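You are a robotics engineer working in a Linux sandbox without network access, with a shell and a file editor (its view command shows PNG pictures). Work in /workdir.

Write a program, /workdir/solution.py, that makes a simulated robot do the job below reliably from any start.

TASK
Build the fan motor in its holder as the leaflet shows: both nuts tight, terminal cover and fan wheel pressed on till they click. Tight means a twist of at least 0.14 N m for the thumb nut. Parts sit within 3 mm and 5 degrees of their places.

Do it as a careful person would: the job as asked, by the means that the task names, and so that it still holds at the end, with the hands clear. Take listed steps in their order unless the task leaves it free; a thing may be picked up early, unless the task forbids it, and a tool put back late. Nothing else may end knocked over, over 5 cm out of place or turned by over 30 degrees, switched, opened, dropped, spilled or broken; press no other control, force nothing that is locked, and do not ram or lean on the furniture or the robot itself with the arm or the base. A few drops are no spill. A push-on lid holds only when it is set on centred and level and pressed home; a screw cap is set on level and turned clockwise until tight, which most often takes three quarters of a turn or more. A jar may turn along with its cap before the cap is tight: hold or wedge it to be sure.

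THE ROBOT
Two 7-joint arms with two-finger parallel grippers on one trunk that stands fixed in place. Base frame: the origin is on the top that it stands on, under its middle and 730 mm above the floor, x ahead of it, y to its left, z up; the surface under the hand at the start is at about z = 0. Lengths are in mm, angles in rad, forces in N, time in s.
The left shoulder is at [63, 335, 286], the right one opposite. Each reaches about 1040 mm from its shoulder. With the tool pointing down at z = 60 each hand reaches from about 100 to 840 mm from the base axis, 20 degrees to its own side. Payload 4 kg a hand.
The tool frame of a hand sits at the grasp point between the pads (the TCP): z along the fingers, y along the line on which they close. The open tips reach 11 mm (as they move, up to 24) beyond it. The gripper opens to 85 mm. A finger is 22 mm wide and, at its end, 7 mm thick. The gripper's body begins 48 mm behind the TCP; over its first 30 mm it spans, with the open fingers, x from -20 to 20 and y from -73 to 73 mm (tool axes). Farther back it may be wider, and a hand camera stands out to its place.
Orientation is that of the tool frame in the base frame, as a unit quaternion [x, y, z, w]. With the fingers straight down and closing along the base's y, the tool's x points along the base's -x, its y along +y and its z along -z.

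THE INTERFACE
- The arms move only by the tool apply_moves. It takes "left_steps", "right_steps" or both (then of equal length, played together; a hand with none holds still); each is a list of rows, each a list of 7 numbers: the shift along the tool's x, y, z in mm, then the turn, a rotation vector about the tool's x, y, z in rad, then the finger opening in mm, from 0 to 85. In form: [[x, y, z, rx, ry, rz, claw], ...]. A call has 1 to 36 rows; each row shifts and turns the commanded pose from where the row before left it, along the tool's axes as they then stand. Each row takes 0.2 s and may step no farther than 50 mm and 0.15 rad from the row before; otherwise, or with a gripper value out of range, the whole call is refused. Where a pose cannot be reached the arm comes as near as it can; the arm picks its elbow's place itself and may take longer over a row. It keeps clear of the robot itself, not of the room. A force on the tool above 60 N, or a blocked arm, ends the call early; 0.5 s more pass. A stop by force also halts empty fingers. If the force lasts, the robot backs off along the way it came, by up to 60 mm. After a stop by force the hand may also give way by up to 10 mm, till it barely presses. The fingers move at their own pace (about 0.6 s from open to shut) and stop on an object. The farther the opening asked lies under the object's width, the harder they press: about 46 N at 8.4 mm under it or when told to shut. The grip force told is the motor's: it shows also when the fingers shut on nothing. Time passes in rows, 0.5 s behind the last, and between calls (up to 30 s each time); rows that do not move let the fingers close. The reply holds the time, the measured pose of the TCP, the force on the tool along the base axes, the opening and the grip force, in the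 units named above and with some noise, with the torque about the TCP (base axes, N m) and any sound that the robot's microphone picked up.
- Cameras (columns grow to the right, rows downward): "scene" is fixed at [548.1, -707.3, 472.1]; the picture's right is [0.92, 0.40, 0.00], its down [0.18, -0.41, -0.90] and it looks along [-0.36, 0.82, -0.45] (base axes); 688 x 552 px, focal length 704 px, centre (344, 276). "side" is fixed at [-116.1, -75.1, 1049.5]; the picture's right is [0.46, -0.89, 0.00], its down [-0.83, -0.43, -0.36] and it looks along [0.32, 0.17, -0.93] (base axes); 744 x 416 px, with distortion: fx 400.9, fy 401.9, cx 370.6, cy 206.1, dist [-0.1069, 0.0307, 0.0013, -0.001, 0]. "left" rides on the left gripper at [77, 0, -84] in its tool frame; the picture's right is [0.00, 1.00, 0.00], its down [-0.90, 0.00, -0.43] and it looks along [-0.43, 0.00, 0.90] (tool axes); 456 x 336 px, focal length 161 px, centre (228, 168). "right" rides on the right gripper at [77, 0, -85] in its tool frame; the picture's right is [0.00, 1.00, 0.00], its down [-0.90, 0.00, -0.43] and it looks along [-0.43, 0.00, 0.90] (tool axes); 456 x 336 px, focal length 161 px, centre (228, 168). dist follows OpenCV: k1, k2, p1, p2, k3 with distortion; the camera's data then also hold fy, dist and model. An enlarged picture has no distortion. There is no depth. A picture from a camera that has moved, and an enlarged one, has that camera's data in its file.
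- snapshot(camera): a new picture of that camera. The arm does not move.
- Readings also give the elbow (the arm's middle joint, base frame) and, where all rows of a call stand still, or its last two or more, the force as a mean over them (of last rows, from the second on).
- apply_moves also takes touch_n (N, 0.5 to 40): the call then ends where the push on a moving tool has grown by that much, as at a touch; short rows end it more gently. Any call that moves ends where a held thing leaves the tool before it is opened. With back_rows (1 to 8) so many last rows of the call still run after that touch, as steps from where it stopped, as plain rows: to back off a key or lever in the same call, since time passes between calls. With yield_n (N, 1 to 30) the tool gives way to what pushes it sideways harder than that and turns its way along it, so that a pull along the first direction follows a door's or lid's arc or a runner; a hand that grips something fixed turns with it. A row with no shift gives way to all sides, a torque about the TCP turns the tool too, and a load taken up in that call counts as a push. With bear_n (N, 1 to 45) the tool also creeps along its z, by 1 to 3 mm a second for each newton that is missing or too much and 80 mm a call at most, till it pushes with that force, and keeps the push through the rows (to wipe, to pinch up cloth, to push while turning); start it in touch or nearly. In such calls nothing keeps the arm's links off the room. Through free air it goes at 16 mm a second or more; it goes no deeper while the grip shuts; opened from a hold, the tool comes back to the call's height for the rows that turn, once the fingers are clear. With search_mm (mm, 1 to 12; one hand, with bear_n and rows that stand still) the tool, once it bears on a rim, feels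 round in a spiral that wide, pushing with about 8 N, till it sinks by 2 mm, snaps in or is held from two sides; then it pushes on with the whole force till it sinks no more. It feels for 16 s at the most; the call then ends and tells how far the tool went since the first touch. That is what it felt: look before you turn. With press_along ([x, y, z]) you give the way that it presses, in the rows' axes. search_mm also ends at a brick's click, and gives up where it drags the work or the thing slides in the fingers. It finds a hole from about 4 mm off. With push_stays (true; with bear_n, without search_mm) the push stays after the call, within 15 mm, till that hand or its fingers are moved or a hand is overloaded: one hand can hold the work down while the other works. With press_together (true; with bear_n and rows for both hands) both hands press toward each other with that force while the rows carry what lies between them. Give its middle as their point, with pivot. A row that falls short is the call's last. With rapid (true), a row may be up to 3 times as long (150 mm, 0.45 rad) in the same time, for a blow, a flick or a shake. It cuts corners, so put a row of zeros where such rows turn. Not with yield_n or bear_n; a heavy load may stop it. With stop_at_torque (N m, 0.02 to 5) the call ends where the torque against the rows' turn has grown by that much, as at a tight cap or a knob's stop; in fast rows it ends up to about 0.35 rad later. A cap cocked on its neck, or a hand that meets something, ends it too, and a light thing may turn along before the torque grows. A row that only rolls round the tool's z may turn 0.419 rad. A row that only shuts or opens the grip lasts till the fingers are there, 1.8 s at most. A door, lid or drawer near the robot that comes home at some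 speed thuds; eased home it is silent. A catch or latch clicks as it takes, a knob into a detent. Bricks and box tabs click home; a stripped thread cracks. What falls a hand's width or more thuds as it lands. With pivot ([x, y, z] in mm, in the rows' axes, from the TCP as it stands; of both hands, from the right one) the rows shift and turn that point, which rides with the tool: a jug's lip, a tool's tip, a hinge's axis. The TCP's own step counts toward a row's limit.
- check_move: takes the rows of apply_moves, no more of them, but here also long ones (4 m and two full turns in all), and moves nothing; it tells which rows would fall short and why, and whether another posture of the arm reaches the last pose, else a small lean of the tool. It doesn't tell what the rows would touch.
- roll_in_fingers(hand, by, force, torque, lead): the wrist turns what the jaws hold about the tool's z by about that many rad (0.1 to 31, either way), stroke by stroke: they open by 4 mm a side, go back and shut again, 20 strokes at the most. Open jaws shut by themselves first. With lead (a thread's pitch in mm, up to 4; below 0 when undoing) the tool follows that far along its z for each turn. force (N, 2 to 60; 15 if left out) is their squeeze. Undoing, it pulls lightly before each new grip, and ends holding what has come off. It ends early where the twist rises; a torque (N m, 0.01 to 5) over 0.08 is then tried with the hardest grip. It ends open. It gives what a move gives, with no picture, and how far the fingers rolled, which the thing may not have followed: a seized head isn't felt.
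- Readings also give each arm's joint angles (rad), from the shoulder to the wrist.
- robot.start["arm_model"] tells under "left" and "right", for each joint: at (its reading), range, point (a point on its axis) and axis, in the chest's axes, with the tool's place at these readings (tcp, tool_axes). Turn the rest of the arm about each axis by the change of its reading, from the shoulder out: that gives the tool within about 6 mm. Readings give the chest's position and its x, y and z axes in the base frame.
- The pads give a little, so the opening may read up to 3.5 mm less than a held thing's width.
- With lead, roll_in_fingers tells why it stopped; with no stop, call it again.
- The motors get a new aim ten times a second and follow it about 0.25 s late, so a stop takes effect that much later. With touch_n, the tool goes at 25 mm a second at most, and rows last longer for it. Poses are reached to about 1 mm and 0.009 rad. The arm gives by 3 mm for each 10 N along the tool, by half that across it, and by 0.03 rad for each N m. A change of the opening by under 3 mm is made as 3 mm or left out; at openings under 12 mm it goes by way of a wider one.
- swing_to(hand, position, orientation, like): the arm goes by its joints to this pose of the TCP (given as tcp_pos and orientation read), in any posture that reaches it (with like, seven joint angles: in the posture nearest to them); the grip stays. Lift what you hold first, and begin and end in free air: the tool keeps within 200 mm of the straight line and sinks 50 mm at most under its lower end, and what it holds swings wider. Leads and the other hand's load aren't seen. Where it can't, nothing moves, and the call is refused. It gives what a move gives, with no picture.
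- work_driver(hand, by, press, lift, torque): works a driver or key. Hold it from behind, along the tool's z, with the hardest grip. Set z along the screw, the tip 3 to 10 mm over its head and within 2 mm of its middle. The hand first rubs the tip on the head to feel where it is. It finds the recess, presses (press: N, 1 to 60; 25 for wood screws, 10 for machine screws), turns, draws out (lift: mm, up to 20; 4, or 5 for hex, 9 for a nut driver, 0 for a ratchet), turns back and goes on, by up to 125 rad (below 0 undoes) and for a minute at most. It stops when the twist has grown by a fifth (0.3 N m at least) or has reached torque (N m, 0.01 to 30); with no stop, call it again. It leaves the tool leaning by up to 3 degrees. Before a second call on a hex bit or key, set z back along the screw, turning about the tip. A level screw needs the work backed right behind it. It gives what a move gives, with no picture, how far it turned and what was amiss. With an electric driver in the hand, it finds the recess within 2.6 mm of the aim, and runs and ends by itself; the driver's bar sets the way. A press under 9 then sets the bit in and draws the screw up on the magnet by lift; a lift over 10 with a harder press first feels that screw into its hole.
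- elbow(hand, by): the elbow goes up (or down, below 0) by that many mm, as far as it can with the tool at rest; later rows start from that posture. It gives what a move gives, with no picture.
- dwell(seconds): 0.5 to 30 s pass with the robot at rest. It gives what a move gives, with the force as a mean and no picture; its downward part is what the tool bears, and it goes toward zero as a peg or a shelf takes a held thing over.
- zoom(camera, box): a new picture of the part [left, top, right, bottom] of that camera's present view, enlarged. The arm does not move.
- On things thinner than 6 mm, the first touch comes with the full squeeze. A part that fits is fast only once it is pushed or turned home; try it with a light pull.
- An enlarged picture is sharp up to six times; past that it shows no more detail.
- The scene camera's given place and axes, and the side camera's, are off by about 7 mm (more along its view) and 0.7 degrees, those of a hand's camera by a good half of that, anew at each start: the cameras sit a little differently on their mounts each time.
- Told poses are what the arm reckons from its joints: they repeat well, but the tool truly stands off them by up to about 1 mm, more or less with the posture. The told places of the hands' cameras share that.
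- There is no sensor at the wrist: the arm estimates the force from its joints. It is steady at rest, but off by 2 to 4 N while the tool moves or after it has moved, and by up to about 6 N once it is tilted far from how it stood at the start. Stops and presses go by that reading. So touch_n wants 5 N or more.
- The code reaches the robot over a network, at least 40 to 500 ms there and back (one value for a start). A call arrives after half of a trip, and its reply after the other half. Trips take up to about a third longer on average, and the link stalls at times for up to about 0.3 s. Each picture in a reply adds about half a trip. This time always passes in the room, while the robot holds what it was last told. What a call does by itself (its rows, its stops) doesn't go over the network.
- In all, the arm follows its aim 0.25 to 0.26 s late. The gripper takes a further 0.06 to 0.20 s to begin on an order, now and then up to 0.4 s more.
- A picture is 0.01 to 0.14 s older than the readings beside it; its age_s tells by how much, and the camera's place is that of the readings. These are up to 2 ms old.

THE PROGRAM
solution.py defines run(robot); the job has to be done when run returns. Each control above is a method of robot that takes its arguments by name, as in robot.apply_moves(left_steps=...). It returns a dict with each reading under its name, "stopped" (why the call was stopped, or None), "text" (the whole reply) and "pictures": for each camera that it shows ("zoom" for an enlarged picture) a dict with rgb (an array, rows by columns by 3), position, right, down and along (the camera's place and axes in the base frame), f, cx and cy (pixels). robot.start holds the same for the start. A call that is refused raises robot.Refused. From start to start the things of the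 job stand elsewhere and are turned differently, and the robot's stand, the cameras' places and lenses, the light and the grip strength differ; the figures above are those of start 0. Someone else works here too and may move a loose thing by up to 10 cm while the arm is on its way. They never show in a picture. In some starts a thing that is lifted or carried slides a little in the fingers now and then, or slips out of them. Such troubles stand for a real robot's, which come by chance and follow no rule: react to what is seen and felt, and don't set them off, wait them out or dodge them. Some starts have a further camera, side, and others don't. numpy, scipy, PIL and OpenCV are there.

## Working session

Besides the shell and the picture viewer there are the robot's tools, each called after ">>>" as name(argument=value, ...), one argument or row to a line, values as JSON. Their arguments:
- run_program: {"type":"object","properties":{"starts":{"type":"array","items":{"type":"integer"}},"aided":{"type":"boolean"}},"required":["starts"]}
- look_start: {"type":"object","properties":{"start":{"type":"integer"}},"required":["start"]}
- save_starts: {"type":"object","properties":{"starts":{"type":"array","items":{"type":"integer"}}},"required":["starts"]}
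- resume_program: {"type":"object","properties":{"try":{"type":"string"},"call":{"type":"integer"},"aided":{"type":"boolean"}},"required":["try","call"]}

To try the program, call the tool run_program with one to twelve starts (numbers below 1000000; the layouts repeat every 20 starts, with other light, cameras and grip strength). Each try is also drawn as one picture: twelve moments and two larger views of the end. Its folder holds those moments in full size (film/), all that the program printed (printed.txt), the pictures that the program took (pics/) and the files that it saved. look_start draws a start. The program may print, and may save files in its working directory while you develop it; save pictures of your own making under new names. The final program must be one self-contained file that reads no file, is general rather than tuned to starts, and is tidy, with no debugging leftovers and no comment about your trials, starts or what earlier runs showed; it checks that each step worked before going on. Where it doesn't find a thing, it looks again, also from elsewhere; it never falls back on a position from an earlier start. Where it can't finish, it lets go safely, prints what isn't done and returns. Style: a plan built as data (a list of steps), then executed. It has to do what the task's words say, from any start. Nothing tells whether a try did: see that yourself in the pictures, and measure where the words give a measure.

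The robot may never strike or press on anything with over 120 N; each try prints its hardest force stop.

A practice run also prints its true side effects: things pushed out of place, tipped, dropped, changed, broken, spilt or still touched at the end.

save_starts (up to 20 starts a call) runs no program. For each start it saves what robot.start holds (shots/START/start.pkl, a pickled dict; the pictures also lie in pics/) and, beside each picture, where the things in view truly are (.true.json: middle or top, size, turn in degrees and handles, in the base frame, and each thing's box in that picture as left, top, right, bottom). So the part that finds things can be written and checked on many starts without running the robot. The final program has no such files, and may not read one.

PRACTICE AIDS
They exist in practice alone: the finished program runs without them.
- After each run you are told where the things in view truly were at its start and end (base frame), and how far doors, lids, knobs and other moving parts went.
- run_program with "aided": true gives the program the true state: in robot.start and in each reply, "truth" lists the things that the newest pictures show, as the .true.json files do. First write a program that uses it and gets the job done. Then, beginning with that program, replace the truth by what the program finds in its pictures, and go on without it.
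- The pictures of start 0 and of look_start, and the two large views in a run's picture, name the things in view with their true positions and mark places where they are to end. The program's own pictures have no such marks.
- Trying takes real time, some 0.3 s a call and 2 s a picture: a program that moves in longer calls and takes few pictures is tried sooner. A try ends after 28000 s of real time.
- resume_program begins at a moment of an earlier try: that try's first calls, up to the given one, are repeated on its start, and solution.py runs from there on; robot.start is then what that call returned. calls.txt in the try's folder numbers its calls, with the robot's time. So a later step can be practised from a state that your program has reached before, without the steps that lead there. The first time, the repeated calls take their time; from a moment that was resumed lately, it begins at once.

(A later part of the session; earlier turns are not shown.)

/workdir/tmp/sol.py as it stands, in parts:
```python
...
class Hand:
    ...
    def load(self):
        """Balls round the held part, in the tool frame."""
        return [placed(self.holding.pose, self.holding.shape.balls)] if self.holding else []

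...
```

>>> run_program(
  starts=[1000,1001,1003,1005,1007,1009,1011,1013,1015,1016,1018,1019],
  aided=false,
)

```text
start 1000: the program ran to its end; ended at 2142 s after 885 calls; force stops 0; side effects: none; picture: runs/029_start1000/film.png
truly, at the start (base frame, mm): rubber bush middle [235.0, 149.0, 6.0], turned 7.0 degrees; blue spacer middle [234.0, -96.0, 10.0], turned 74.0 degrees; rubber bush middle [235.0, 312.0, 6.0], turned 102.0 degrees; blue spacer middle [108.0, -1.0, 10.0], turned -92.0 degrees; grey bearing bridge middle [141.0, 420.0, 7.0], turned 37.0 degrees; stator middle [420.0, 255.0, 15.0], turned -15.0 degrees; rotor middle [404.0, 385.0, 38.0], turned -131.0 degrees; orange thrust collar middle [239.0, -195.0, 4.0], turned -152.0 degrees; gold bearing strap middle [107.0, -129.0, 6.0], turned 110.0 degrees; thumb nut middle [321.0, 276.0, 10.0], turned -123.0 degrees; thumb nut middle [425.0, -11.0, 10.0], turned 85.0 degrees; terminal cover middle [198.0, -199.0, 7.0], turned 158.0 degrees; fan wheel middle [458.0, -138.0, 24.0], turned 59.0 degrees; fan bracket middle [354.0, 110.0, 49.0], turned -90.0 degrees; roller carton middle [639.0, 460.0, 28.0], turned -97.0 degrees; leaflet middle [623.0, 175.0, 133.0], turned -85.0 degrees
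truly, at the end (base frame, mm): rubber bush middle [340.0, 139.0, 20.0], turned 158.0 degrees; blue spacer middle [340.0, 138.0, 63.0], turned 161.0 degrees; rubber bush middle [339.0, 82.0, 20.0], turned 107.0 degrees; grey bearing bridge middle [339.0, 110.0, 33.0], turned -90.0 degrees; stator middle [359.0, 111.0, 55.0], turned -90.0 degrees; rotor middle [340.0, 111.0, 62.0], turned 128.0 degrees; orange thrust collar middle [340.0, 110.0, 68.0], turned 37.0 degrees; gold bearing strap middle [340.0, 111.0, 78.0], turned 90.0 degrees; thumb nut middle [340.0, 83.0, 91.0], turned 176.0 degrees; thumb nut middle [339.0, 139.0, 91.0], turned 56.0 degrees; terminal cover middle [386.0, 111.0, 70.0], turned -91.0 degrees; fan wheel middle [342.0, 114.0, 111.0], turned 54.0 degrees
slide on bush: the fingers missed the bush
slide on bridge: stopped in row 3 (right hand): the held thing left the tool; the commanded pose is now the measured one
slide on spacer: the spacer does not sit well in the fingers
slide on collar: stopped (left hand): the held thing left the tool; the commanded pose is now the measured one

start 1001: the program ran to its end; ended at 1353 s after 573 calls; force stops 0; side effects: none; picture: runs/029_start1001/film.png
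truly, at the start (base frame, mm): rubber bush middle [287.0, 261.0, 6.0], turned 75.0 degrees; blue spacer middle [283.0, -209.0, 10.0], turned -159.0 degrees; rubber bush middle [397.0, 481.0, 6.0], turned 52.0 degrees; blue spacer middle [93.0, 153.0, 10.0], turned -50.0 degrees; grey bearing bridge middle [458.0, 422.0, 7.0], turned -78.0 degrees; stator middle [154.0, 471.0, 15.0], turned 147.0 degrees; rotor middle [153.0, 337.0, 38.0], turned -134.0 degrees; orange thrust collar middle [324.0, 17.0, 4.0], turned -46.0 degrees; gold bearing strap middle [270.0, 309.0, 6.0], turned -179.0 degrees; thumb nut middle [239.0, 23.0, 10.0], turned 77.0 degrees; thumb nut middle [64.0, 61.0, 10.0], turned -22.0 degrees; terminal cover middle [148.0, 269.0, 7.0], turned -14.0 degrees; fan wheel middle [85.0, -179.0, 24.0], turned 129.0 degrees; fan bracket middle [304.0, 160.0, 49.0], turned -90.0 degrees; leaflet middle [600.0, 232.0, 133.0], turned -90.0 degrees; roller carton middle [589.0, 510.0, 28.0], turned -97.0 degrees
truly, at the end (base frame, mm): rubber bush middle [290.0, 132.0, 20.0], turned 89.0 degrees; blue spacer middle [289.0, 132.0, 63.0], turned -127.0 degrees; rubber bush middle [289.0, 188.0, 20.0], turned 68.0 degrees; blue spacer middle [289.0, 188.0, 63.0], turned -138.0 degrees; grey bearing bridge middle [289.0, 160.0, 33.0], turned 91.0 degrees; stator middle [308.0, 161.0, 55.0], turned -89.0 degrees; rotor middle [289.0, 160.0, 62.0], turned -163.0 degrees; orange thrust collar middle [289.0, 160.0, 68.0], turned -28.0 degrees; gold bearing strap middle [289.0, 160.0, 78.0], turned 91.0 degrees; thumb nut middle [289.0, 188.0, 91.0], turned 51.0 degrees; thumb nut middle [289.0, 132.0, 91.0], turned 22.0 degrees; terminal cover middle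 [335.0, 161.0, 70.0], turned 90.0 degrees; fan wheel middle [286.0, 159.0, 111.0], turned -161.0 degrees; leaflet middle [578.0, -480.0, 133.0], turned -90.0 degrees

start 1003: the program ran to its end; ended at 1071 s after 461 calls; force stops 0; side effects: none; picture: runs/029_start1003/film.png
truly, at the start (base frame, mm): rubber bush middle [388.0, 167.0, 6.0], turned 176.0 degrees; blue spacer middle [206.0, -308.0, 10.0], turned 133.0 degrees; rubber bush middle [314.0, 197.0, 6.0], turned 117.0 degrees; blue spacer middle [213.0, 30.0, 10.0], turned -80.0 degrees; grey bearing bridge middle [163.0, 36.0, 7.0], turned -75.0 degrees; stator middle [191.0, 369.0, 15.0], turned 61.0 degrees; rotor middle [230.0, 184.0, 38.0], turned -152.0 degrees; orange thrust collar middle [468.0, -179.0, 4.0], turned -93.0 degrees; gold bearing strap middle [197.0, -205.0, 6.0], turned 166.0 degrees; thumb nut middle [108.0, -206.0, 10.0], turned 49.0 degrees; thumb nut middle [358.0, -343.0, 10.0], turned -27.0 degrees; terminal cover middle [278.0, -103.0, 7.0], turned -157.0 degrees; fan wheel middle [373.0, -191.0, 24.0], turned -175.0 degrees; leaflet middle [613.0, 57.0, 133.0], turned -90.0 degrees; fan bracket middle [354.0, 10.0, 49.0], turned -90.0 degrees; fuse carton middle [639.0, -310.0, 18.0], turned -84.0 degrees
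truly, at the end (base frame, mm): rubber bush middle [339.0, 37.0, 20.0], turned 113.0 degrees; blue spacer middle [339.0, -18.0, 63.0], turned 133.0 degrees; rubber bush middle [339.0, -19.0, 20.0], turned 87.0 degrees; blue spacer middle [340.0, 38.0, 63.0], turned -95.0 degrees; grey bearing bridge middle [339.0, 10.0, 33.0], turned -90.0 degrees; stator middle [359.0, 10.0, 55.0], turned -90.0 degrees; rotor middle [339.0, 10.0, 62.0], turned 162.0 degrees; orange thrust collar middle [339.0, 10.0, 68.0], turned 13.0 degrees; gold bearing strap middle [340.0, 10.0, 78.0], turned 90.0 degrees; thumb nut middle [339.0, -19.0, 91.0], turned -102.0 degrees; thumb nut middle [339.0, 37.0, 91.0], turned 153.0 degrees; terminal cover middle [386.0, 10.0, 70.0], turned -90.0 degrees; fan wheel middle [336.0, 9.0, 111.0], turned -162.0 degrees

start 1005: the program ran to its end; ended at 1137 s after 524 calls; force stops 0; side effects: none; picture: runs/029_start1005/film.png
truly, at the start (base frame, mm): rubber bush middle [157.0, -47.0, 6.0], turned -90.0 degrees; blue spacer middle [147.0, 66.0, 10.0], turned -58.0 degrees; rubber bush middle [154.0, -94.0, 6.0], turned -4.0 degrees; blue spacer middle [80.0, -204.0, 10.0], turned 124.0 degrees; grey bearing bridge middle [151.0, 267.0, 7.0], turned -138.0 degrees; stator middle [348.0, 232.0, 15.0], turned 113.0 degrees; rotor middle [82.0, 66.0, 38.0], turned -161.0 degrees; orange thrust collar middle [87.0, -68.0, 4.0], turned -146.0 degrees; gold bearing strap middle [71.0, -148.0, 6.0], turned -25.0 degrees; thumb nut middle [470.0, -187.0, 10.0], turned -39.0 degrees; thumb nut middle [14.0, -212.0, 10.0], turned -84.0 degrees; terminal cover middle [218.0, -72.0, 7.0], turned -30.0 degrees; fan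 wheel middle [295.0, -167.0, 24.0], turned -84.0 degrees; leaflet middle [561.0, 105.0, 133.0], turned -84.0 degrees; fan bracket middle [254.0, 60.0, 49.0], turned -90.0 degrees; blue microswitch middle [318.0, -375.0, 6.0], turned -82.0 degrees
truly, at the end (base frame, mm): rubber bush middle [240.0, 89.0, 20.0], turned -68.0 degrees; blue spacer middle [240.0, 89.0, 63.0], turned -71.0 degrees; rubber bush middle [239.0, 32.0, 20.0], turned 13.0 degrees; blue spacer middle [239.0, 33.0, 63.0], turned 160.0 degrees; grey bearing bridge middle [240.0, 61.0, 33.0], turned -90.0 degrees; stator middle [259.0, 60.0, 55.0], turned -90.0 degrees; orange thrust collar middle [240.0, 61.0, 68.0], turned -40.0 degrees; gold bearing strap middle [240.0, 61.0, 78.0], turned 89.0 degrees; thumb nut middle [240.0, 89.0, 91.0], turned 106.0 degrees; thumb nut middle [239.0, 33.0, 91.0], turned -79.0 degrees; terminal cover middle [286.0, 60.0, 70.0], turned -90.0 degrees; fan wheel middle [242.0, 64.0, 111.0], turned 54.0 degrees
slide on strap: the fingers missed the strap

start 1007: the program ran to its end; ended at 1948 s after 757 calls; force stops 0; side effects: none; picture: runs/029_start1007/film.png
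truly, at the start (base frame, mm): rubber bush middle [449.0, -132.0, 6.0], turned -141.0 degrees; blue spacer middle [371.0, 113.0, 10.0], turned 87.0 degrees; rubber bush middle [293.0, 224.0, 6.0], turned -135.0 degrees; blue spacer middle [251.0, 21.0, 10.0], turned 69.0 degrees; grey bearing bridge middle [467.0, 88.0, 7.0], turned 106.0 degrees; stator middle [55.0, 219.0, 15.0], turned -5.0 degrees; rotor middle [367.0, 168.0, 38.0], turned 165.0 degrees; orange thrust collar middle [214.0, 9.0, 4.0], turned 174.0 degrees; gold bearing strap middle [390.0, -141.0, 6.0], turned 53.0 degrees; thumb nut middle [485.0, -28.0, 10.0], turned 28.0 degrees; thumb nut middle [497.0, -131.0, 10.0], turned -90.0 degrees; terminal cover middle [218.0, 58.0, 7.0], turned -50.0 degrees; fan wheel middle [84.0, -185.0, 24.0], turned 166.0 degrees; fuse carton middle [639.0, -310.0, 18.0], turned -84.0 degrees; leaflet middle [641.0, 9.0, 133.0], turned -89.0 degrees; fan bracket middle [354.0, 10.0, 49.0], turned -90.0 degrees
truly, at the end (base frame, mm): rubber bush middle [339.0, 38.0, 20.0], turned -67.0 degrees; blue spacer middle [339.0, 38.0, 63.0], turned 66.0 degrees; rubber bush middle [340.0, -18.0, 20.0], turned -161.0 degrees; blue spacer middle [340.0, -18.0, 63.0], turned 114.0 degrees; grey bearing bridge middle [339.0, 10.0, 33.0], turned -90.0 degrees; stator middle [358.0, 10.0, 55.0], turned -89.0 degrees; rotor middle [339.0, 10.0, 62.0], turned 136.0 degrees; orange thrust collar middle [339.0, 10.0, 68.0], turned -170.0 degrees; gold bearing strap middle [339.0, 10.0, 78.0], turned 90.0 degrees; thumb nut middle [340.0, -18.0, 91.0], turned -6.0 degrees; thumb nut middle [339.0, 38.0, 91.0], turned -93.0 degrees; terminal cover middle [385.0, 11.0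, 70.0], turned -89.0 degrees; fan wheel middle [336.0, 9.0, 111.0], turned -161.0 degrees
slide on bridge: stopped in row 3 (left hand): the held thing left the tool; the commanded pose is now the measured one
slide on nut: stopped in row 1 (right hand): the held thing left the tool; the commanded pose is now the measured one
screw tight nut: the nut is not tight yet

start 1009: the program ran to its end; ended at 1606 s after 598 calls; force stops 0; side effects: none; picture: runs/029_start1009/film.png
truly, at the start (base frame, mm): rubber bush middle [180.0, 133.0, 6.0], turned -149.0 degrees; blue spacer middle [435.0, 137.0, 10.0], turned -168.0 degrees; rubber bush middle [365.0, 309.0, 6.0], turned -11.0 degrees; blue spacer middle [428.0, 92.0, 10.0], turned 36.0 degrees; grey bearing bridge middle [170.0, 0.0, 7.0], turned 32.0 degrees; stator middle [385.0, 216.0, 15.0], turned 169.0 degrees; rotor middle [225.0, 311.0, 38.0], turned -50.0 degrees; orange thrust collar middle [257.0, 176.0, 4.0], turned -179.0 degrees; gold bearing strap middle [46.0, -241.0, 6.0], turned -162.0 degrees; thumb nut middle [301.0, 195.0, 10.0], turned -100.0 degrees; thumb nut middle [324.0, -64.0, 10.0], turned 162.0 degrees; terminal cover middle [382.0, -117.0, 7.0], turned 103.0 degrees; fan wheel middle [325.0, -230.0, 24.0], turned 41.0 degrees; roller carton middle [589.0, 410.0, 28.0], turned -97.0 degrees; door hook carton middle [589.0, 560.0, 35.0], turned -78.0 degrees; leaflet middle [582.0, 37.0, 133.0], turned -85.0 degrees
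truly, at the end (base frame, mm): rubber bush middle [288.0, 32.0, 20.0], turned -26.0 degrees; blue spacer middle [288.0, 32.0, 63.0], turned 80.0 degrees; rubber bush middle [289.0, 88.0, 20.0], turned -85.0 degrees; blue spacer middle [288.0, 87.0, 63.0], turned 21.0 degrees; grey bearing bridge middle [288.0, 59.0, 33.0], turned 90.0 degrees; stator middle [307.0, 59.0, 55.0], turned -90.0 degrees; rotor middle [288.0, 60.0, 62.0], turned 86.0 degrees; orange thrust collar middle [288.0, 60.0, 68.0], turned -62.0 degrees; gold bearing strap middle [288.0, 60.0, 78.0], turned -90.0 degrees; thumb nut middle [288.0, 31.0, 91.0], turned -174.0 degrees; thumb nut middle [288.0, 87.0, 91.0], turned -81.0 degrees; terminal cover middle [334.0, 59.0, 70.0], turned -90.0 degrees; fan wheel middle [290.0, 63.0, 111.0], turned 54.0 degrees
slide on stator: the fingers do not get down beside the stator
slide on strap: there is no free way for the left hand

start 1011: the program ran to its end; ended at 1092 s after 504 calls; force stops 0; side effects: none; picture: runs/029_start1011/film.png
truly, at the start (base frame, mm): rubber bush middle [259.0, 112.0, 6.0], turned -71.0 degrees; blue spacer middle [37.0, -229.0, 10.0], turned 172.0 degrees; rubber bush middle [338.0, 88.0, 6.0], turned 61.0 degrees; blue spacer middle [355.0, -150.0, 10.0], turned 67.0 degrees; grey bearing bridge middle [104.0, 183.0, 7.0], turned -178.0 degrees; stator middle [458.0, 138.0, 15.0], turned 26.0 degrees; rotor middle [544.0, 217.0, 38.0], turned 10.0 degrees; orange thrust collar middle [421.0, -189.0, 4.0], turned 104.0 degrees; gold bearing strap middle [479.0, 4.0, 6.0], turned -132.0 degrees; thumb nut middle [185.0, -107.0, 10.0], turned -102.0 degrees; thumb nut middle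 [224.0, -56.0, 10.0], turned 70.0 degrees; terminal cover middle [442.0, -153.0, 7.0], turned 82.0 degrees; fan wheel middle [334.0, -327.0, 24.0], turned 155.0 degrees; fan bracket middle [354.0, -40.0, 49.0], turned -90.0 degrees; leaflet middle [639.0, -84.0, 133.0], turned -86.0 degrees; roller carton middle [639.0, 310.0, 28.0], turned -97.0 degrees
truly, at the end (base frame, mm): rubber bush middle [340.0, -68.0, 20.0], turned -66.0 degrees; rubber bush middle [340.0, -13.0, 20.0], turned -24.0 degrees; blue spacer middle [340.0, -12.0, 63.0], turned -128.0 degrees; grey bearing bridge middle [340.0, -40.0, 33.0], turned -90.0 degrees; stator middle [358.0, -40.0, 55.0], turned -90.0 degrees; rotor middle [340.0, -40.0, 62.0], turned -94.0 degrees; orange thrust collar middle [340.0, -40.0, 68.0], turned 115.0 degrees; gold bearing strap middle [340.0, -40.0, 78.0], turned 90.0 degrees; thumb nut middle [340.0, -68.0, 91.0], turned -120.0 degrees; thumb nut middle [340.0, -12.0, 91.0], turned 58.0 degrees; terminal cover middle [385.0, -40.0, 70.0], turned 90.0 degrees; fan wheel middle [336.0, -41.0, 111.0], turned -161.0 degrees

start 1013: the program ran to its end; ended at 1008 s after 480 calls; force stops 0; side effects: none; picture: runs/029_start1013/film.png
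truly, at the start (base frame, mm): rubber bush middle [378.0, 241.0, 6.0], turned -155.0 degrees; blue spacer middle [171.0, 126.0, 10.0], turned -48.0 degrees; rubber bush middle [178.0, -2.0, 6.0], turned 149.0 degrees; blue spacer middle [266.0, 81.0, 10.0], turned 2.0 degrees; grey bearing bridge middle [449.0, 161.0, 7.0], turned -38.0 degrees; stator middle [154.0, 231.0, 15.0], turned -23.0 degrees; rotor middle [478.0, -52.0, 38.0], turned -139.0 degrees; orange thrust collar middle [348.0, -249.0, 4.0], turned -83.0 degrees; gold bearing strap middle [307.0, -209.0, 6.0], turned -84.0 degrees; thumb nut middle [197.0, -325.0, 10.0], turned -77.0 degrees; thumb nut middle [395.0, -232.0, 10.0], turned 104.0 degrees; terminal cover middle [215.0, -89.0, 7.0], turned -17.0 degrees; fan wheel middle [413.0, -377.0, 24.0], turned -164.0 degrees; leaflet middle [651.0, -94.0, 133.0], turned -83.0 degrees; roller carton middle [639.0, 260.0, 28.0], turned -97.0 degrees; fan bracket middle [354.0, -90.0, 49.0], turned -90.0 degrees
truly, at the end (base frame, mm): rubber bush middle [339.0, -118.0, 20.0], turned 158.0 degrees; rubber bush middle [339.0, -62.0, 20.0], turned 106.0 degrees; blue spacer middle [339.0, -62.0, 63.0], turned -14.0 degrees; grey bearing bridge middle [339.0, -90.0, 33.0], turned -90.0 degrees; stator middle [358.0, -90.0, 55.0], turned -90.0 degrees; rotor middle [339.0, -90.0, 62.0], turned -154.0 degrees; orange thrust collar middle [339.0, -90.0, 68.0], turned -9.0 degrees; gold bearing strap middle [339.0, -90.0, 78.0], turned -90.0 degrees; thumb nut middle [339.0, -118.0, 91.0], turned -154.0 degrees; thumb nut middle [339.0, -62.0, 91.0], turned 96.0 degrees; terminal cover middle [385.0, -90.0, 70.0], turned -90.0 degrees; fan wheel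 middle [339.0, -94.0, 111.0], turned -90.0 degrees
screw tight nut: the nut is not tight yet

start 1015: the program ran to its end; ended at 1037 s after 476 calls; force stops 0; side effects: none; picture: runs/029_start1015/film.png
truly, at the start (base frame, mm): rubber bush middle [309.0, 208.0, 6.0], turned -150.0 degrees; blue spacer middle [104.0, 85.0, 10.0], turned -177.0 degrees; rubber bush middle [445.0, 66.0, 6.0], turned -57.0 degrees; blue spacer middle [387.0, -11.0, 10.0], turned -96.0 degrees; grey bearing bridge middle [390.0, 241.0, 7.0], turned -180.0 degrees; stator middle [118.0, 184.0, 15.0], turned -107.0 degrees; rotor middle [244.0, 179.0, 38.0], turned 115.0 degrees; orange thrust collar middle [232.0, -302.0, 4.0], turned -39.0 degrees; gold bearing strap middle [158.0, 76.0, 6.0], turned -84.0 degrees; thumb nut middle [347.0, -156.0, 10.0], turned -43.0 degrees; thumb nut middle [326.0, -229.0, 10.0], turned -35.0 degrees; terminal cover middle [407.0, -96.0, 7.0], turned -152.0 degrees; fan wheel middle [195.0, -154.0, 24.0], turned -108.0 degrees; leaflet middle [589.0, 100.0, 133.0], turned -93.0 degrees; fan bracket middle [304.0, 60.0, 49.0], turned -90.0 degrees; fuse carton middle [589.0, -260.0, 18.0], turned -84.0 degrees
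truly, at the end (base frame, mm): rubber bush middle [289.0, 32.0, 20.0], turned -154.0 degrees; blue spacer middle [289.0, 88.0, 63.0], turned 159.0 degrees; rubber bush middle [289.0, 88.0, 20.0], turned -105.0 degrees; blue spacer middle [289.0, 32.0, 63.0], turned -156.0 degrees; grey bearing bridge middle [289.0, 60.0, 33.0], turned 91.0 degrees; stator middle [308.0, 60.0, 55.0], turned -89.0 degrees; rotor middle [289.0, 60.0, 62.0], turned -163.0 degrees; orange thrust collar middle [289.0, 60.0, 68.0], turned -37.0 degrees; gold bearing strap middle [289.0, 60.0, 78.0], turned -89.0 degrees; thumb nut middle [289.0, 88.0, 91.0], turned -49.0 degrees; thumb nut middle [289.0, 32.0, 91.0], turned -42.0 degrees; terminal cover middle [335.0, 61.0, 70.0], turned -89.0 degrees; fan wheel middle [289.0, 56.0, 111.0], turned -89.0 degrees
screw tight nut: the nut is not tight yet

start 1016: the program ran to its end; ended at 1160 s after 531 calls; force stops 0; side effects: none; picture: runs/029_start1016/film.png
truly, at the start (base frame, mm): rubber bush middle [232.0, -109.0, 6.0], turned -85.0 degrees; blue spacer middle [196.0, -301.0, 10.0], turned -87.0 degrees; rubber bush middle [170.0, -87.0, 6.0], turned -149.0 degrees; blue spacer middle [85.0, -44.0, 10.0], turned -81.0 degrees; grey bearing bridge middle [188.0, 29.0, 7.0], turned -97.0 degrees; stator middle [397.0, 220.0, 15.0], turned 32.0 degrees; rotor middle [214.0, 319.0, 38.0], turned -15.0 degrees; orange thrust collar middle [143.0, -136.0, 4.0], turned 44.0 degrees; gold bearing strap middle [409.0, -113.0, 6.0], turned 120.0 degrees; thumb nut middle [397.0, 106.0, 10.0], turned -61.0 degrees; thumb nut middle [276.0, -179.0, 10.0], turned -116.0 degrees; terminal cover middle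 [151.0, -357.0, 7.0], turned -76.0 degrees; fan wheel middle [322.0, -299.0, 24.0], turned 158.0 degrees; leaflet middle [622.0, 62.0, 133.0], turned -91.0 degrees; fan bracket middle [304.0, 10.0, 49.0], turned -90.0 degrees; fuse carton middle [589.0, -310.0, 18.0], turned -84.0 degrees
truly, at the end (base frame, mm): rubber bush middle [289.0, -17.0, 20.0], turned -69.0 degrees; blue spacer middle [290.0, 38.0, 63.0], turned -103.0 degrees; rubber bush middle [290.0, 38.0, 20.0], turned -179.0 degrees; blue spacer middle [289.0, -17.0, 63.0], turned -52.0 degrees; grey bearing bridge middle [289.0, 10.0, 33.0], turned -91.0 degrees; stator middle [307.0, 10.0, 55.0], turned -90.0 degrees; rotor middle [289.0, 10.0, 62.0], turned 122.0 degrees; orange thrust collar middle [289.0, 10.0, 68.0], turned 71.0 degrees; gold bearing strap middle [289.0, 10.0, 78.0], turned -90.0 degrees; thumb nut middle [289.0, 38.0, 91.0], turned 148.0 degrees; thumb nut middle [289.0, -18.0, 91.0], turned -16.0 degrees; terminal cover middle [334.0, 10.0, 70.0], turned 90.0 degrees; fan wheel middle [285.0, 9.0, 111.0], turned -162.0 degrees

start 1018: the program ran to its end; ended at 2249 s after 820 calls; force stops 0; side effects: none; picture: runs/029_start1018/film.png
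truly, at the start (base frame, mm): rubber bush middle [385.0, 368.0, 6.0], turned 119.0 degrees; blue spacer middle [364.0, 14.0, 10.0], turned 117.0 degrees; rubber bush middle [450.0, 121.0, 6.0], turned -179.0 degrees; blue spacer middle [412.0, -112.0, 10.0], turned 150.0 degrees; grey bearing bridge middle [318.0, 324.0, 7.0], turned 23.0 degrees; stator middle [72.0, 123.0, 15.0], turned -131.0 degrees; rotor middle [172.0, 106.0, 38.0], turned 23.0 degrees; orange thrust collar middle [144.0, 242.0, 4.0], turned 164.0 degrees; gold bearing strap middle [423.0, 307.0, 6.0], turned 37.0 degrees; thumb nut middle [172.0, -20.0, 10.0], turned 37.0 degrees; thumb nut middle [241.0, 290.0, 10.0], turned -63.0 degrees; terminal cover middle [400.0, 29.0, 7.0], turned -59.0 degrees; fan wheel middle [66.0, -147.0, 24.0], turned -152.0 degrees; leaflet middle [602.0, 160.0, 133.0], turned -93.0 degrees; fuse carton middle [589.0, -160.0, 18.0], turned -84.0 degrees; blue microswitch middle [368.0, -275.0, 6.0], turned -82.0 degrees
truly, at the end (base frame, mm): rubber bush middle [288.0, 132.0, 20.0], turned 68.0 degrees; blue spacer middle [288.0, 189.0, 63.0], turned 132.0 degrees; rubber bush middle [288.0, 188.0, 20.0], turned -112.0 degrees; blue spacer middle [288.0, 133.0, 63.0], turned -63.0 degrees; grey bearing bridge middle [288.0, 161.0, 33.0], turned -90.0 degrees; stator middle [307.0, 161.0, 55.0], turned -90.0 degrees; rotor middle [288.0, 161.0, 62.0], turned 56.0 degrees; orange thrust collar middle [289.0, 161.0, 68.0], turned 26.0 degrees; gold bearing strap middle [288.0, 161.0, 78.0], turned 90.0 degrees; thumb nut middle [288.0, 133.0, 91.0], turned -153.0 degrees; thumb nut middle [288.0, 189.0, 91.0], turned 27.0 degrees; terminal cover middle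 [334.0, 161.0, 70.0], turned -90.0 degrees; fan wheel middle [288.0, 157.0, 111.0], turned -90.0 degrees; leaflet middle [578.0, -480.0, 133.0], turned -90.0 degrees
slide on nut: stopped (left hand): the held thing left the tool; the commanded pose is now the measured one
slide on nut: stopped in row 1 (right hand): the held thing left the tool; the commanded pose is now the measured one
slide on nut: the fingers missed the nut

start 1019: the program ran to its end; ended at 970 s after 469 calls; force stops 0; side effects: none; picture: runs/029_start1019/film.png
truly, at the start (base frame, mm): rubber bush middle [178.0, -23.0, 6.0], turned -137.0 degrees; blue spacer middle [241.0, 169.0, 10.0], turned 61.0 degrees; rubber bush middle [230.0, 135.0, 6.0], turned 4.0 degrees; blue spacer middle [200.0, -73.0, 10.0], turned 7.0 degrees; grey bearing bridge middle [486.0, 388.0, 7.0], turned -7.0 degrees; stator middle [392.0, 210.0, 15.0], turned 53.0 degrees; rotor middle [496.0, 255.0, 38.0], turned -155.0 degrees; orange thrust collar middle [387.0, -72.0, 4.0], turned -103.0 degrees; gold bearing strap middle [375.0, -142.0, 6.0], turned 1.0 degrees; thumb nut middle [461.0, 68.0, 10.0], turned 70.0 degrees; thumb nut middle [130.0, -95.0, 10.0], turned 81.0 degrees; terminal cover middle [54.0, -110.0, 7.0], turned 122.0 degrees; fan wheel middle [337.0, -267.0, 24.0], turned -93.0 degrees; leaflet middle [657.0, 111.0, 133.0], turned -86.0 degrees; fan bracket middle [354.0, 60.0, 49.0], turned -90.0 degrees; fuse carton middle [639.0, -260.0, 18.0], turned -84.0 degrees
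truly, at the end (base frame, mm): rubber bush middle [340.0, 88.0, 20.0], turned -111.0 degrees; blue spacer middle [339.0, 33.0, 63.0], turned -155.0 degrees; rubber bush middle [340.0, 32.0, 20.0], turned 32.0 degrees; blue spacer middle [339.0, 89.0, 63.0], turned 35.0 degrees; grey bearing bridge middle [339.0, 61.0, 33.0], turned -90.0 degrees; stator middle [359.0, 61.0, 55.0], turned -90.0 degrees; rotor middle [339.0, 61.0, 62.0], turned 175.0 degrees; orange thrust collar middle [339.0, 61.0, 68.0], turned -88.0 degrees; gold bearing strap middle [340.0, 61.0, 78.0], turned 90.0 degrees; thumb nut middle [340.0, 89.0, 91.0], turned 87.0 degrees; thumb nut middle [339.0, 33.0, 91.0], turned 72.0 degrees; terminal cover middle [386.0, 61.0, 70.0], turned -90.0 degrees; fan wheel middle [339.0, 57.0, 111.0], turned -90.0 degrees
screw tight nut: the nut is not tight yet
```

```bash
cd /workdir && md5sum solution.py && ls runs/029_start1000 && head -c 600 runs/029_start1000/calls.txt && echo && grep -n "roll_in" runs/029_start1000/calls.txt | cut -c1-250; ls runs/029_start1000/pics | tail -4; for r in runs/029_start*; do echo -n "${r##*start}: snap $(grep -c snap $r/calls.txt) torque $(grep -c 'rose to the torque' $r/calls.txt) notdone $(cat $r/printed.txt 2>/dev/null | grep -cE 'Not done|not parked') | "; done
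```

```text
8ad3572699a07cb3e3187ca19ee8a5ed  solution.py
calls.txt
film
film.png
pics
printed.txt
solution.py
1 14.2 s swing_to
2 29.9 s swing_to
3 31.3 s apply_moves
4 31.5 s zoom
5 31.9 s zoom
6 32.3 s zoom
7 32.7 s zoom
8 33.1 s zoom
9 33.5 s zoom
10 36.1 s swing_to
11 37.5 s apply_moves
12 37.7 s zoom
13 38.1 s zoom
14 38.5 s zoom
15 38.9 s zoom
16 39.3 s zoom
17 39.7 s zoom
18 55.3 s swing_to
19 70.1 s swing_to
20 71.6 s apply_moves
21 71.8 s zoom
22 72.2 s zoom
23 72.6 s zoom
24 73.0 s zoom
25 73.4 s zoom
26 73.8 s zoom
27 76.6 s swing_to
28 78.0 s apply_moves
29 78.2 s zoom
30 78.6 s zoom
31 79.0 s zoom
32 79.4 s zoom
33 79.8 s zoom
34 80.1 s zoom
35 101.2 s swing_to
36 102.4 s apply_moves
37 1
731:731 1767.8 s roll_in_fingers
792:792 1939.5 s roll_in_fingers
926_zoom.json
926_zoom.png
940_zoom.json
940_zoom.png
1000: snap 0 torque 0 notdone 0 | 1001: snap 0 torque 0 notdone 0 | 1003: snap 0 torque 0 notdone 0 | 1005: snap 0 torque 0 notdone 0 | 1007: snap 0 torque 0 notdone 0 | 1009: snap 0 torque 0 notdone 0 | 1011: snap 0 torque 0 notdone 0 | 1013: snap 0 torque 0 notdone 0 | 1015: snap 0 torque 0 notdone 0 | 1016: snap 0 torque 0 notdone 0 | 1018: snap 0 torque 0 notdone 0 | 1019: snap 0 torque 0 notdone 0 | 
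```

```bash
cd /workdir && python - <<'E'
import glob,json,cv2,numpy as np
ims=[]
for s,(mx,my) in ((1000,(339,110)),(1005,(239,60)),(1011,(339,-40)),(1013,(339,-90))):
    best=None
    for f in sorted(glob.glob(f'runs/029_start{s}/pics/*_zoom.png'),key=lambda f:int(f.split('/')[-1].split('_')[0])):
        j=json.load(open(f[:-4]+'.json')); p=np.array(j['position'])
        if np.hypot(p[0]-mx,p[1]-my)>110 or p[2]>300: continue
        im=cv2.imread(f); h=cv2.cvtColor(im,cv2.COLOR_BGR2HSV)
        blue=((h[...,0]>100)&(h[...,0]<125)&(h[...,1]>120)&(h[...,2]>40)).sum()
        orange=((h[...,0]>6)&(h[...,0]<17)&(h[...,1]>150)&(h[...,2]>80)).sum()
        gold=((h[...,0]>18)&(h[...,0]<32)&(h[...,1]>100)&(h[...,2]>80)).sum()
        if blue>600 and orange>400 and gold<2500: best=f
    im=(255*(cv2.imread(best)/255.)**.75).astype(np.uint8); cv2.putText(im,f'{s} '+best.split('/')[-1],(4,16),0,.5,(0,255,255),1); ims.append(cv2.resize(im,(380,280)))
cv2.imwrite('tmp/m.png',np.vstack([np.hstack(ims[:2]),np.hstack(ims[2:])]))
E
```

```text
(no output)
```

View /workdir/tmp/m.png

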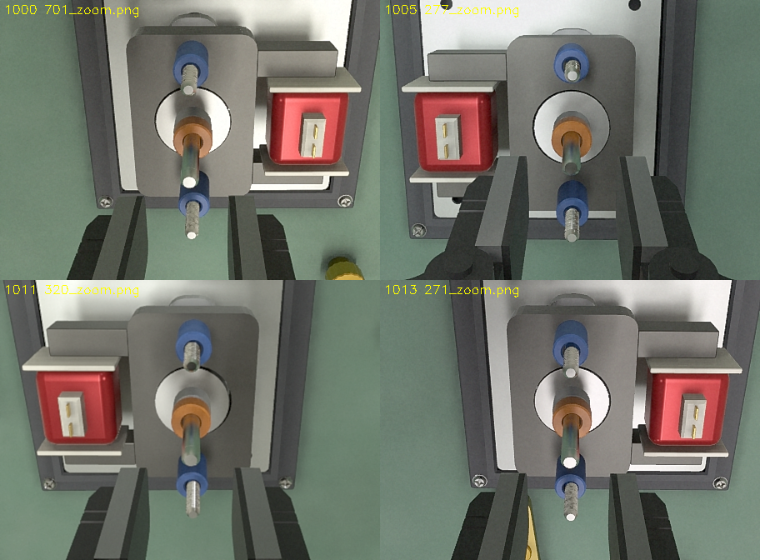

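>>> run_program(
  starts=[2002,2004,2006,2008,2010,2012,2014,2017],
  aided=false,
)

```text
start 2002: the program ran to its end; ended at 1146 s after 522 calls; force stops 0; side effects: none; picture: runs/030_start2002/film.png
truly, at the start (base frame, mm): rubber bush middle [191.0, 164.0, 6.0], turned 39.0 degrees; blue spacer middle [277.0, -99.0, 10.0], turned -140.0 degrees; rubber bush middle [298.0, 255.0, 6.0], turned 124.0 degrees; blue spacer middle [318.0, -57.0, 10.0], turned 156.0 degrees; grey bearing bridge middle [311.0, 374.0, 7.0], turned 146.0 degrees; stator middle [434.0, 245.0, 15.0], turned -127.0 degrees; rotor middle [297.0, 211.0, 38.0], turned -168.0 degrees; orange thrust collar middle [208.0, -166.0, 4.0], turned 25.0 degrees; gold bearing strap middle [188.0, -285.0, 6.0], turned -34.0 degrees; thumb nut middle [259.0, 105.0, 10.0], turned -149.0 degrees; thumb nut middle [187.0, -33.0, 10.0], turned 25.0 degrees; terminal cover middle [504.0, -51.0, 7.0], turned -146.0 degrees; fan wheel middle [449.0, -232.0, 24.0], turned 57.0 degrees; fan bracket middle [354.0, 60.0, 49.0], turned -90.0 degrees; fuse carton middle [639.0, -260.0, 18.0], turned -84.0 degrees; blue microswitch middle [418.0, -375.0, 6.0], turned -82.0 degrees
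truly, at the end (base frame, mm): rubber bush middle [339.0, 88.0, 20.0], turned 158.0 degrees; blue spacer middle [339.0, 33.0, 63.0], turned -124.0 degrees; rubber bush middle [339.0, 33.0, 20.0], turned 114.0 degrees; blue spacer middle [339.0, 88.0, 63.0], turned 171.0 degrees; grey bearing bridge middle [339.0, 61.0, 33.0], turned 91.0 degrees; stator middle [358.0, 60.0, 55.0], turned -89.0 degrees; rotor middle [339.0, 61.0, 62.0], turned 162.0 degrees; orange thrust collar middle [339.0, 60.0, 68.0], turned 57.0 degrees; gold bearing strap middle [339.0, 61.0, 78.0], turned -90.0 degrees; thumb nut middle [339.0, 32.0, 91.0], turned -94.0 degrees; thumb nut middle [339.0, 88.0, 91.0], turned 16.0 degrees; terminal cover middle [385.0, 61.0, 70.0], turned -89.0 degrees; fan wheel middle [337.0, 64.0, 111.0], turned 127.0 degrees
slide on strap: stopped in row 3 (left hand): the held thing left the tool; the commanded pose is now the measured one

start 2004: the program ran to its end; ended at 1077 s after 468 calls; force stops 0; side effects: none; picture: runs/030_start2004/film.png
truly, at the start (base frame, mm): rubber bush middle [320.0, -17.0, 6.0], turned -149.0 degrees; blue spacer middle [249.0, 325.0, 10.0], turned -165.0 degrees; rubber bush middle [285.0, 303.0, 6.0], turned -173.0 degrees; blue spacer middle [179.0, -182.0, 10.0], turned -147.0 degrees; grey bearing bridge middle [172.0, 302.0, 7.0], turned -81.0 degrees; stator middle [445.0, 264.0, 15.0], turned -158.0 degrees; rotor middle [402.0, 446.0, 38.0], turned -132.0 degrees; orange thrust collar middle [269.0, -22.0, 4.0], turned 48.0 degrees; gold bearing strap middle [203.0, 121.0, 6.0], turned -20.0 degrees; thumb nut middle [234.0, 176.0, 10.0], turned 8.0 degrees; thumb nut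 middle [147.0, -67.0, 10.0], turned -154.0 degrees; terminal cover middle [206.0, -84.0, 7.0], turned -98.0 degrees; fan wheel middle [396.0, -197.0, 24.0], turned -76.0 degrees; leaflet middle [640.0, 63.0, 133.0], turned -90.0 degrees; fuse carton middle [639.0, -210.0, 18.0], turned -84.0 degrees; roller carton middle [639.0, 460.0, 28.0], turned -97.0 degrees
truly, at the end (base frame, mm): rubber bush middle [339.0, 138.0, 20.0], turned -66.0 degrees; blue spacer middle [339.0, 82.0, 63.0], turned -90.0 degrees; rubber bush middle [339.0, 82.0, 20.0], turned 98.0 degrees; blue spacer middle [339.0, 138.0, 63.0], turned -102.0 degrees; grey bearing bridge middle [339.0, 110.0, 33.0], turned -90.0 degrees; stator middle [358.0, 110.0, 55.0], turned -89.0 degrees; rotor middle [339.0, 110.0, 62.0], turned 124.0 degrees; orange thrust collar middle [340.0, 110.0, 68.0], turned 65.0 degrees; gold bearing strap middle [339.0, 110.0, 78.0], turned 90.0 degrees; thumb nut middle [339.0, 82.0, 91.0], turned 117.0 degrees; thumb nut middle [339.0, 138.0, 91.0], turned -143.0 degrees; terminal cover middle [385.0, 111.0, 70.0], turned -89.0 degrees; fan wheel middle [339.0, 107.0, 111.0], turned -90.0 degrees

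start 2006: the program ran to its end; ended at 977 s after 473 calls; force stops 0; side effects: none; picture: runs/030_start2006/film.png
truly, at the start (base frame, mm): rubber bush middle [263.0, -193.0, 6.0], turned 14.0 degrees; blue spacer middle [141.0, -223.0, 10.0], turned -28.0 degrees; rubber bush middle [201.0, -137.0, 6.0], turned -7.0 degrees; blue spacer middle [394.0, 119.0, 10.0], turned -179.0 degrees; grey bearing bridge middle [481.0, 265.0, 7.0], turned -19.0 degrees; stator middle [282.0, 339.0, 15.0], turned 63.0 degrees; rotor middle [115.0, 261.0, 38.0], turned 17.0 degrees; orange thrust collar middle [274.0, -94.0, 4.0], turned 155.0 degrees; gold bearing strap middle [160.0, 182.0, 6.0], turned -109.0 degrees; thumb nut middle [190.0, 28.0, 10.0], turned -176.0 degrees; thumb nut middle [197.0, -242.0, 10.0], turned -83.0 degrees; terminal cover middle [180.0, -61.0, 7.0], turned -97.0 degrees; fan wheel middle [441.0, -289.0, 24.0], turned -70.0 degrees; fan bracket middle [354.0, 10.0, 49.0], turned -90.0 degrees; leaflet middle [674.0, -22.0, 133.0], turned -93.0 degrees; fuse carton middle [639.0, -310.0, 18.0], turned -84.0 degrees
truly, at the end (base frame, mm): rubber bush middle [340.0, -18.0, 20.0], turned 26.0 degrees; blue spacer middle [339.0, -17.0, 63.0], turned -72.0 degrees; rubber bush middle [340.0, 38.0, 20.0], turned 9.0 degrees; blue spacer middle [340.0, 39.0, 63.0], turned 165.0 degrees; grey bearing bridge middle [339.0, 10.0, 33.0], turned -91.0 degrees; stator middle [359.0, 11.0, 55.0], turned -90.0 degrees; rotor middle [340.0, 11.0, 62.0], turned -149.0 degrees; orange thrust collar middle [339.0, 11.0, 68.0], turned 169.0 degrees; gold bearing strap middle [340.0, 11.0, 78.0], turned -91.0 degrees; thumb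 nut middle [340.0, 39.0, 91.0], turned 125.0 degrees; thumb nut middle [339.0, -17.0, 91.0], turned 142.0 degrees; terminal cover middle [386.0, 10.0, 70.0], turned -91.0 degrees; fan wheel middle [343.0, 10.0, 111.0], turned -18.0 degrees
screw tight nut: the nut is not tight yet

start 2008: the program ran to its end; ended at 1453 s after 563 calls; force stops 0; side effects: none; picture: runs/030_start2008/film.png
truly, at the start (base frame, mm): rubber bush middle [358.0, 266.0, 6.0], turned 140.0 degrees; blue spacer middle [281.0, -128.0, 10.0], turned 159.0 degrees; rubber bush middle [290.0, 285.0, 6.0], turned -38.0 degrees; blue spacer middle [311.0, -1.0, 10.0], turned 125.0 degrees; grey bearing bridge middle [161.0, 365.0, 7.0], turned 40.0 degrees; stator middle [453.0, -13.0, 15.0], turned 75.0 degrees; rotor middle [459.0, 278.0, 38.0], turned 32.0 degrees; orange thrust collar middle [479.0, 193.0, 4.0], turned -103.0 degrees; gold bearing strap middle [159.0, 80.0, 6.0], turned -38.0 degrees; thumb nut middle [203.0, 234.0, 10.0], turned -119.0 degrees; thumb nut middle [113.0, -72.0, 10.0], turned -102.0 degrees; terminal cover middle [258.0, -12.0, 7.0], turned 162.0 degrees; fan wheel middle [458.0, -189.0, 24.0], turned 76.0 degrees; roller carton middle [639.0, 460.0, 28.0], turned -97.0 degrees; leaflet middle [626.0, 144.0, 133.0], turned -92.0 degrees; fan bracket middle [354.0, 110.0, 49.0], turned -90.0 degrees
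truly, at the end (base frame, mm): rubber bush middle [339.0, 138.0, 20.0], turned 144.0 degrees; blue spacer middle [339.0, 83.0, 63.0], turned -21.0 degrees; rubber bush middle [339.0, 83.0, 20.0], turned -113.0 degrees; blue spacer middle [338.0, 138.0, 63.0], turned 141.0 degrees; grey bearing bridge middle [339.0, 111.0, 33.0], turned -90.0 degrees; stator middle [357.0, 110.0, 55.0], turned -90.0 degrees; rotor middle [338.0, 111.0, 62.0], turned 3.0 degrees; orange thrust collar middle [338.0, 110.0, 68.0], turned -132.0 degrees; gold bearing strap middle [338.0, 111.0, 78.0], turned 90.0 degrees; thumb nut middle [339.0, 82.0, 91.0], turned -83.0 degrees; thumb nut middle [339.0, 138.0, 91.0], turned -43.0 degrees; terminal cover middle [384.0, 110.0, 70.0], turned 91.0 degrees; fan wheel middle [336.0, 114.0, 111.0], turned 126.0 degrees
slide on stator: the fingers missed the stator

start 2010: the program ran to its end; ended at 1216 s after 558 calls; force stops 0; side effects: none; picture: runs/030_start2010/film.png
truly, at the start (base frame, mm): rubber bush middle [327.0, 224.0, 6.0], turned -124.0 degrees; blue spacer middle [137.0, -177.0, 10.0], turned -90.0 degrees; rubber bush middle [355.0, 355.0, 6.0], turned -118.0 degrees; blue spacer middle [321.0, -100.0, 10.0], turned -117.0 degrees; grey bearing bridge middle [498.0, 95.0, 7.0], turned -89.0 degrees; stator middle [454.0, 228.0, 15.0], turned -80.0 degrees; rotor middle [218.0, 226.0, 38.0], turned 160.0 degrees; orange thrust collar middle [494.0, -142.0, 4.0], turned 16.0 degrees; gold bearing strap middle [218.0, -229.0, 6.0], turned 135.0 degrees; thumb nut middle [283.0, -171.0, 10.0], turned -88.0 degrees; thumb nut middle [213.0, -4.0, 10.0], turned 77.0 degrees; terminal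 cover middle [260.0, -122.0, 7.0], turned -95.0 degrees; fan wheel middle [420.0, -253.0, 24.0], turned 79.0 degrees; fan bracket middle [354.0, 10.0, 49.0], turned -90.0 degrees; leaflet middle [649.0, 0.0, 133.0], turned -94.0 degrees; fuse carton middle [639.0, -310.0, 18.0], turned -84.0 degrees
truly, at the end (base frame, mm): rubber bush middle [340.0, 38.0, 20.0], turned 147.0 degrees; rubber bush middle [340.0, -19.0, 20.0], turned -171.0 degrees; blue spacer middle [340.0, 37.0, 63.0], turned -104.0 degrees; grey bearing bridge middle [340.0, 9.0, 33.0], turned -90.0 degrees; stator middle [358.0, 9.0, 55.0], turned -90.0 degrees; rotor middle [340.0, 9.0, 62.0], turned -87.0 degrees; orange thrust collar middle [340.0, 9.0, 68.0], turned 46.0 degrees; gold bearing strap middle [340.0, 10.0, 78.0], turned 90.0 degrees; thumb nut middle [340.0, -19.0, 91.0], turned -63.0 degrees; thumb nut middle [340.0, 37.0, 91.0], turned 52.0 degrees; terminal cover middle [385.0, 9.0, 70.0], turned -90.0 degrees; fan wheel middle [338.0, 12.0, 111.0], turned 126.0 degrees
slide on bush: the fingers missed the bush
screw tight nut: the nut is not tight yet

start 2012: the program ran to its end; ended at 1137 s after 498 calls; force stops 0; side effects: none; picture: runs/030_start2012/film.png
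truly, at the start (base frame, mm): rubber bush middle [279.0, 203.0, 6.0], turned -176.0 degrees; blue spacer middle [403.0, -209.0, 10.0], turned 41.0 degrees; rubber bush middle [425.0, -106.0, 6.0], turned -142.0 degrees; blue spacer middle [198.0, -324.0, 10.0], turned 118.0 degrees; grey bearing bridge middle [197.0, 293.0, 7.0], turned -63.0 degrees; stator middle [128.0, -39.0, 15.0], turned -140.0 degrees; rotor middle [477.0, 201.0, 38.0], turned 3.0 degrees; orange thrust collar middle [277.0, 128.0, 4.0], turned 174.0 degrees; gold bearing strap middle [226.0, 49.0, 6.0], turned 102.0 degrees; thumb nut middle [368.0, 183.0, 10.0], turned 110.0 degrees; thumb nut middle [373.0, -160.0, 10.0], turned 7.0 degrees; terminal cover middle [226.0, -24.0, 7.0], turned 17.0 degrees; fan wheel middle [182.0, -192.0, 24.0], turned -120.0 degrees; roller carton middle [639.0, 360.0, 28.0], turned -97.0 degrees; fan bracket middle [354.0, 10.0, 49.0], turned -90.0 degrees; leaflet middle [645.0, 19.0, 133.0], turned -81.0 degrees
truly, at the end (base frame, mm): rubber bush middle [339.0, -18.0, 20.0], turned 167.0 degrees; blue spacer middle [338.0, 38.0, 63.0], turned -117.0 degrees; rubber bush middle [338.0, 39.0, 20.0], turned 37.0 degrees; blue spacer middle [339.0, -18.0, 63.0], turned 88.0 degrees; grey bearing bridge middle [339.0, 10.0, 33.0], turned 90.0 degrees; stator middle [357.0, 10.0, 55.0], turned -89.0 degrees; rotor middle [339.0, 10.0, 62.0], turned -56.0 degrees; orange thrust collar middle [339.0, 10.0, 68.0], turned 159.0 degrees; gold bearing strap middle [339.0, 10.0, 78.0], turned 91.0 degrees; thumb nut middle [339.0, 38.0, 91.0], turned 57.0 degrees; thumb nut middle [339.0, -18.0, 91.0], turned -21.0 degrees; terminal cover middle [384.0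, 11.0, 70.0], turned -89.0 degrees; fan wheel middle [339.0, 7.0, 111.0], turned -89.0 degrees

start 2014: the program ran to its end; ended at 1417 s after 619 calls; force stops 0; side effects: none; picture: runs/030_start2014/film.png
truly, at the start (base frame, mm): rubber bush middle [269.0, 116.0, 6.0], turned 50.0 degrees; blue spacer middle [351.0, 161.0, 10.0], turned -138.0 degrees; rubber bush middle [229.0, -20.0, 6.0], turned -35.0 degrees; blue spacer middle [152.0, -76.0, 10.0], turned -131.0 degrees; grey bearing bridge middle [121.0, 197.0, 7.0], turned 102.0 degrees; stator middle [454.0, 175.0, 15.0], turned 56.0 degrees; rotor middle [230.0, 177.0, 38.0], turned -163.0 degrees; orange thrust collar middle [101.0, -226.0, 4.0], turned -121.0 degrees; gold bearing strap middle [193.0, 55.0, 6.0], turned 53.0 degrees; thumb nut middle [318.0, -130.0, 10.0], turned -143.0 degrees; thumb nut middle [215.0, -210.0, 10.0], turned 136.0 degrees; terminal cover middle [127.0, 39.0, 7.0], turned -31.0 degrees; fan wheel middle [360.0, -262.0, 24.0], turned 72.0 degrees; blue microswitch middle [418.0, -425.0, 6.0], turned -82.0 degrees; fuse carton middle [639.0, -310.0, 18.0], turned -84.0 degrees; yellow latch lever middle [355.0, -428.0, 7.0], turned -96.0 degrees
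truly, at the end (base frame, mm): rubber bush middle [339.0, -18.0, 20.0], turned 34.0 degrees; blue spacer middle [338.0, 38.0, 63.0], turned -154.0 degrees; rubber bush middle [339.0, 39.0, 20.0], turned 76.0 degrees; blue spacer middle [339.0, -17.0, 63.0], turned 111.0 degrees; grey bearing bridge middle [339.0, 10.0, 33.0], turned -89.0 degrees; stator middle [358.0, 11.0, 55.0], turned -89.0 degrees; rotor middle [339.0, 11.0, 62.0], turned -6.0 degrees; gold bearing strap middle [339.0, 11.0, 78.0], turned 91.0 degrees; thumb nut middle [339.0, 38.0, 91.0], turned -160.0 degrees; thumb nut middle [339.0, -18.0, 91.0], turned 0.0 degrees; terminal cover middle [385.0, 12.0, 70.0], turned -89.0 degrees; fan wheel middle [337.0, 14.0, 111.0], turned 127.0 degrees
slide on bush: the fingers missed the bush
slide on rotor: stopped in row 3 (right hand): the held thing left the tool; the commanded pose is now the measured one
screw tight nut: the nut is not tight yet

start 2017: the program ran to its end; ended at 1134 s after 466 calls; force stops 0; side effects: none; picture: runs/030_start2017/film.png
truly, at the start (base frame, mm): rubber bush middle [383.0, 187.0, 6.0], turned -137.0 degrees; blue spacer middle [107.0, -208.0, 10.0], turned 54.0 degrees; rubber bush middle [121.0, 146.0, 6.0], turned 165.0 degrees; blue spacer middle [227.0, -2.0, 10.0], turned -27.0 degrees; grey bearing bridge middle [206.0, 305.0, 7.0], turned -71.0 degrees; stator middle [294.0, 147.0, 15.0], turned -151.0 degrees; rotor middle [319.0, 341.0, 38.0], turned 2.0 degrees; orange thrust collar middle [153.0, 106.0, 4.0], turned -167.0 degrees; gold bearing strap middle [427.0, -139.0, 6.0], turned 168.0 degrees; thumb nut middle [162.0, -52.0, 10.0], turned -85.0 degrees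; thumb nut middle [234.0, -100.0, 10.0], turned 171.0 degrees; terminal cover middle [343.0, -160.0, 7.0], turned -65.0 degrees; fan wheel middle [376.0, -283.0, 24.0], turned -108.0 degrees; fan bracket middle [354.0, 10.0, 49.0], turned -90.0 degrees; leaflet middle [645.0, 17.0, 133.0], turned -88.0 degrees; fuse carton middle [639.0, -310.0, 18.0], turned -84.0 degrees
truly, at the end (base frame, mm): rubber bush middle [339.0, 38.0, 20.0], turned -164.0 degrees; blue spacer middle [338.0, -18.0, 63.0], turned 158.0 degrees; rubber bush middle [339.0, -18.0, 20.0], turned -68.0 degrees; blue spacer middle [338.0, 38.0, 63.0], turned -15.0 degrees; grey bearing bridge middle [339.0, 10.0, 33.0], turned 90.0 degrees; stator middle [357.0, 9.0, 55.0], turned -90.0 degrees; rotor middle [338.0, 10.0, 62.0], turned -57.0 degrees; orange thrust collar middle [338.0, 9.0, 68.0], turned -29.0 degrees; gold bearing strap middle [338.0, 10.0, 78.0], turned -89.0 degrees; thumb nut middle [338.0, 38.0, 91.0], turned -91.0 degrees; thumb nut middle [339.0, -18.0, 91.0], turned 152.0 degrees; terminal cover middle [384.0, 10.0, 70.0], turned 89.0 degrees; fan wheel middle [338.0, 6.0, 111.0], turned -90.0 degrees
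```

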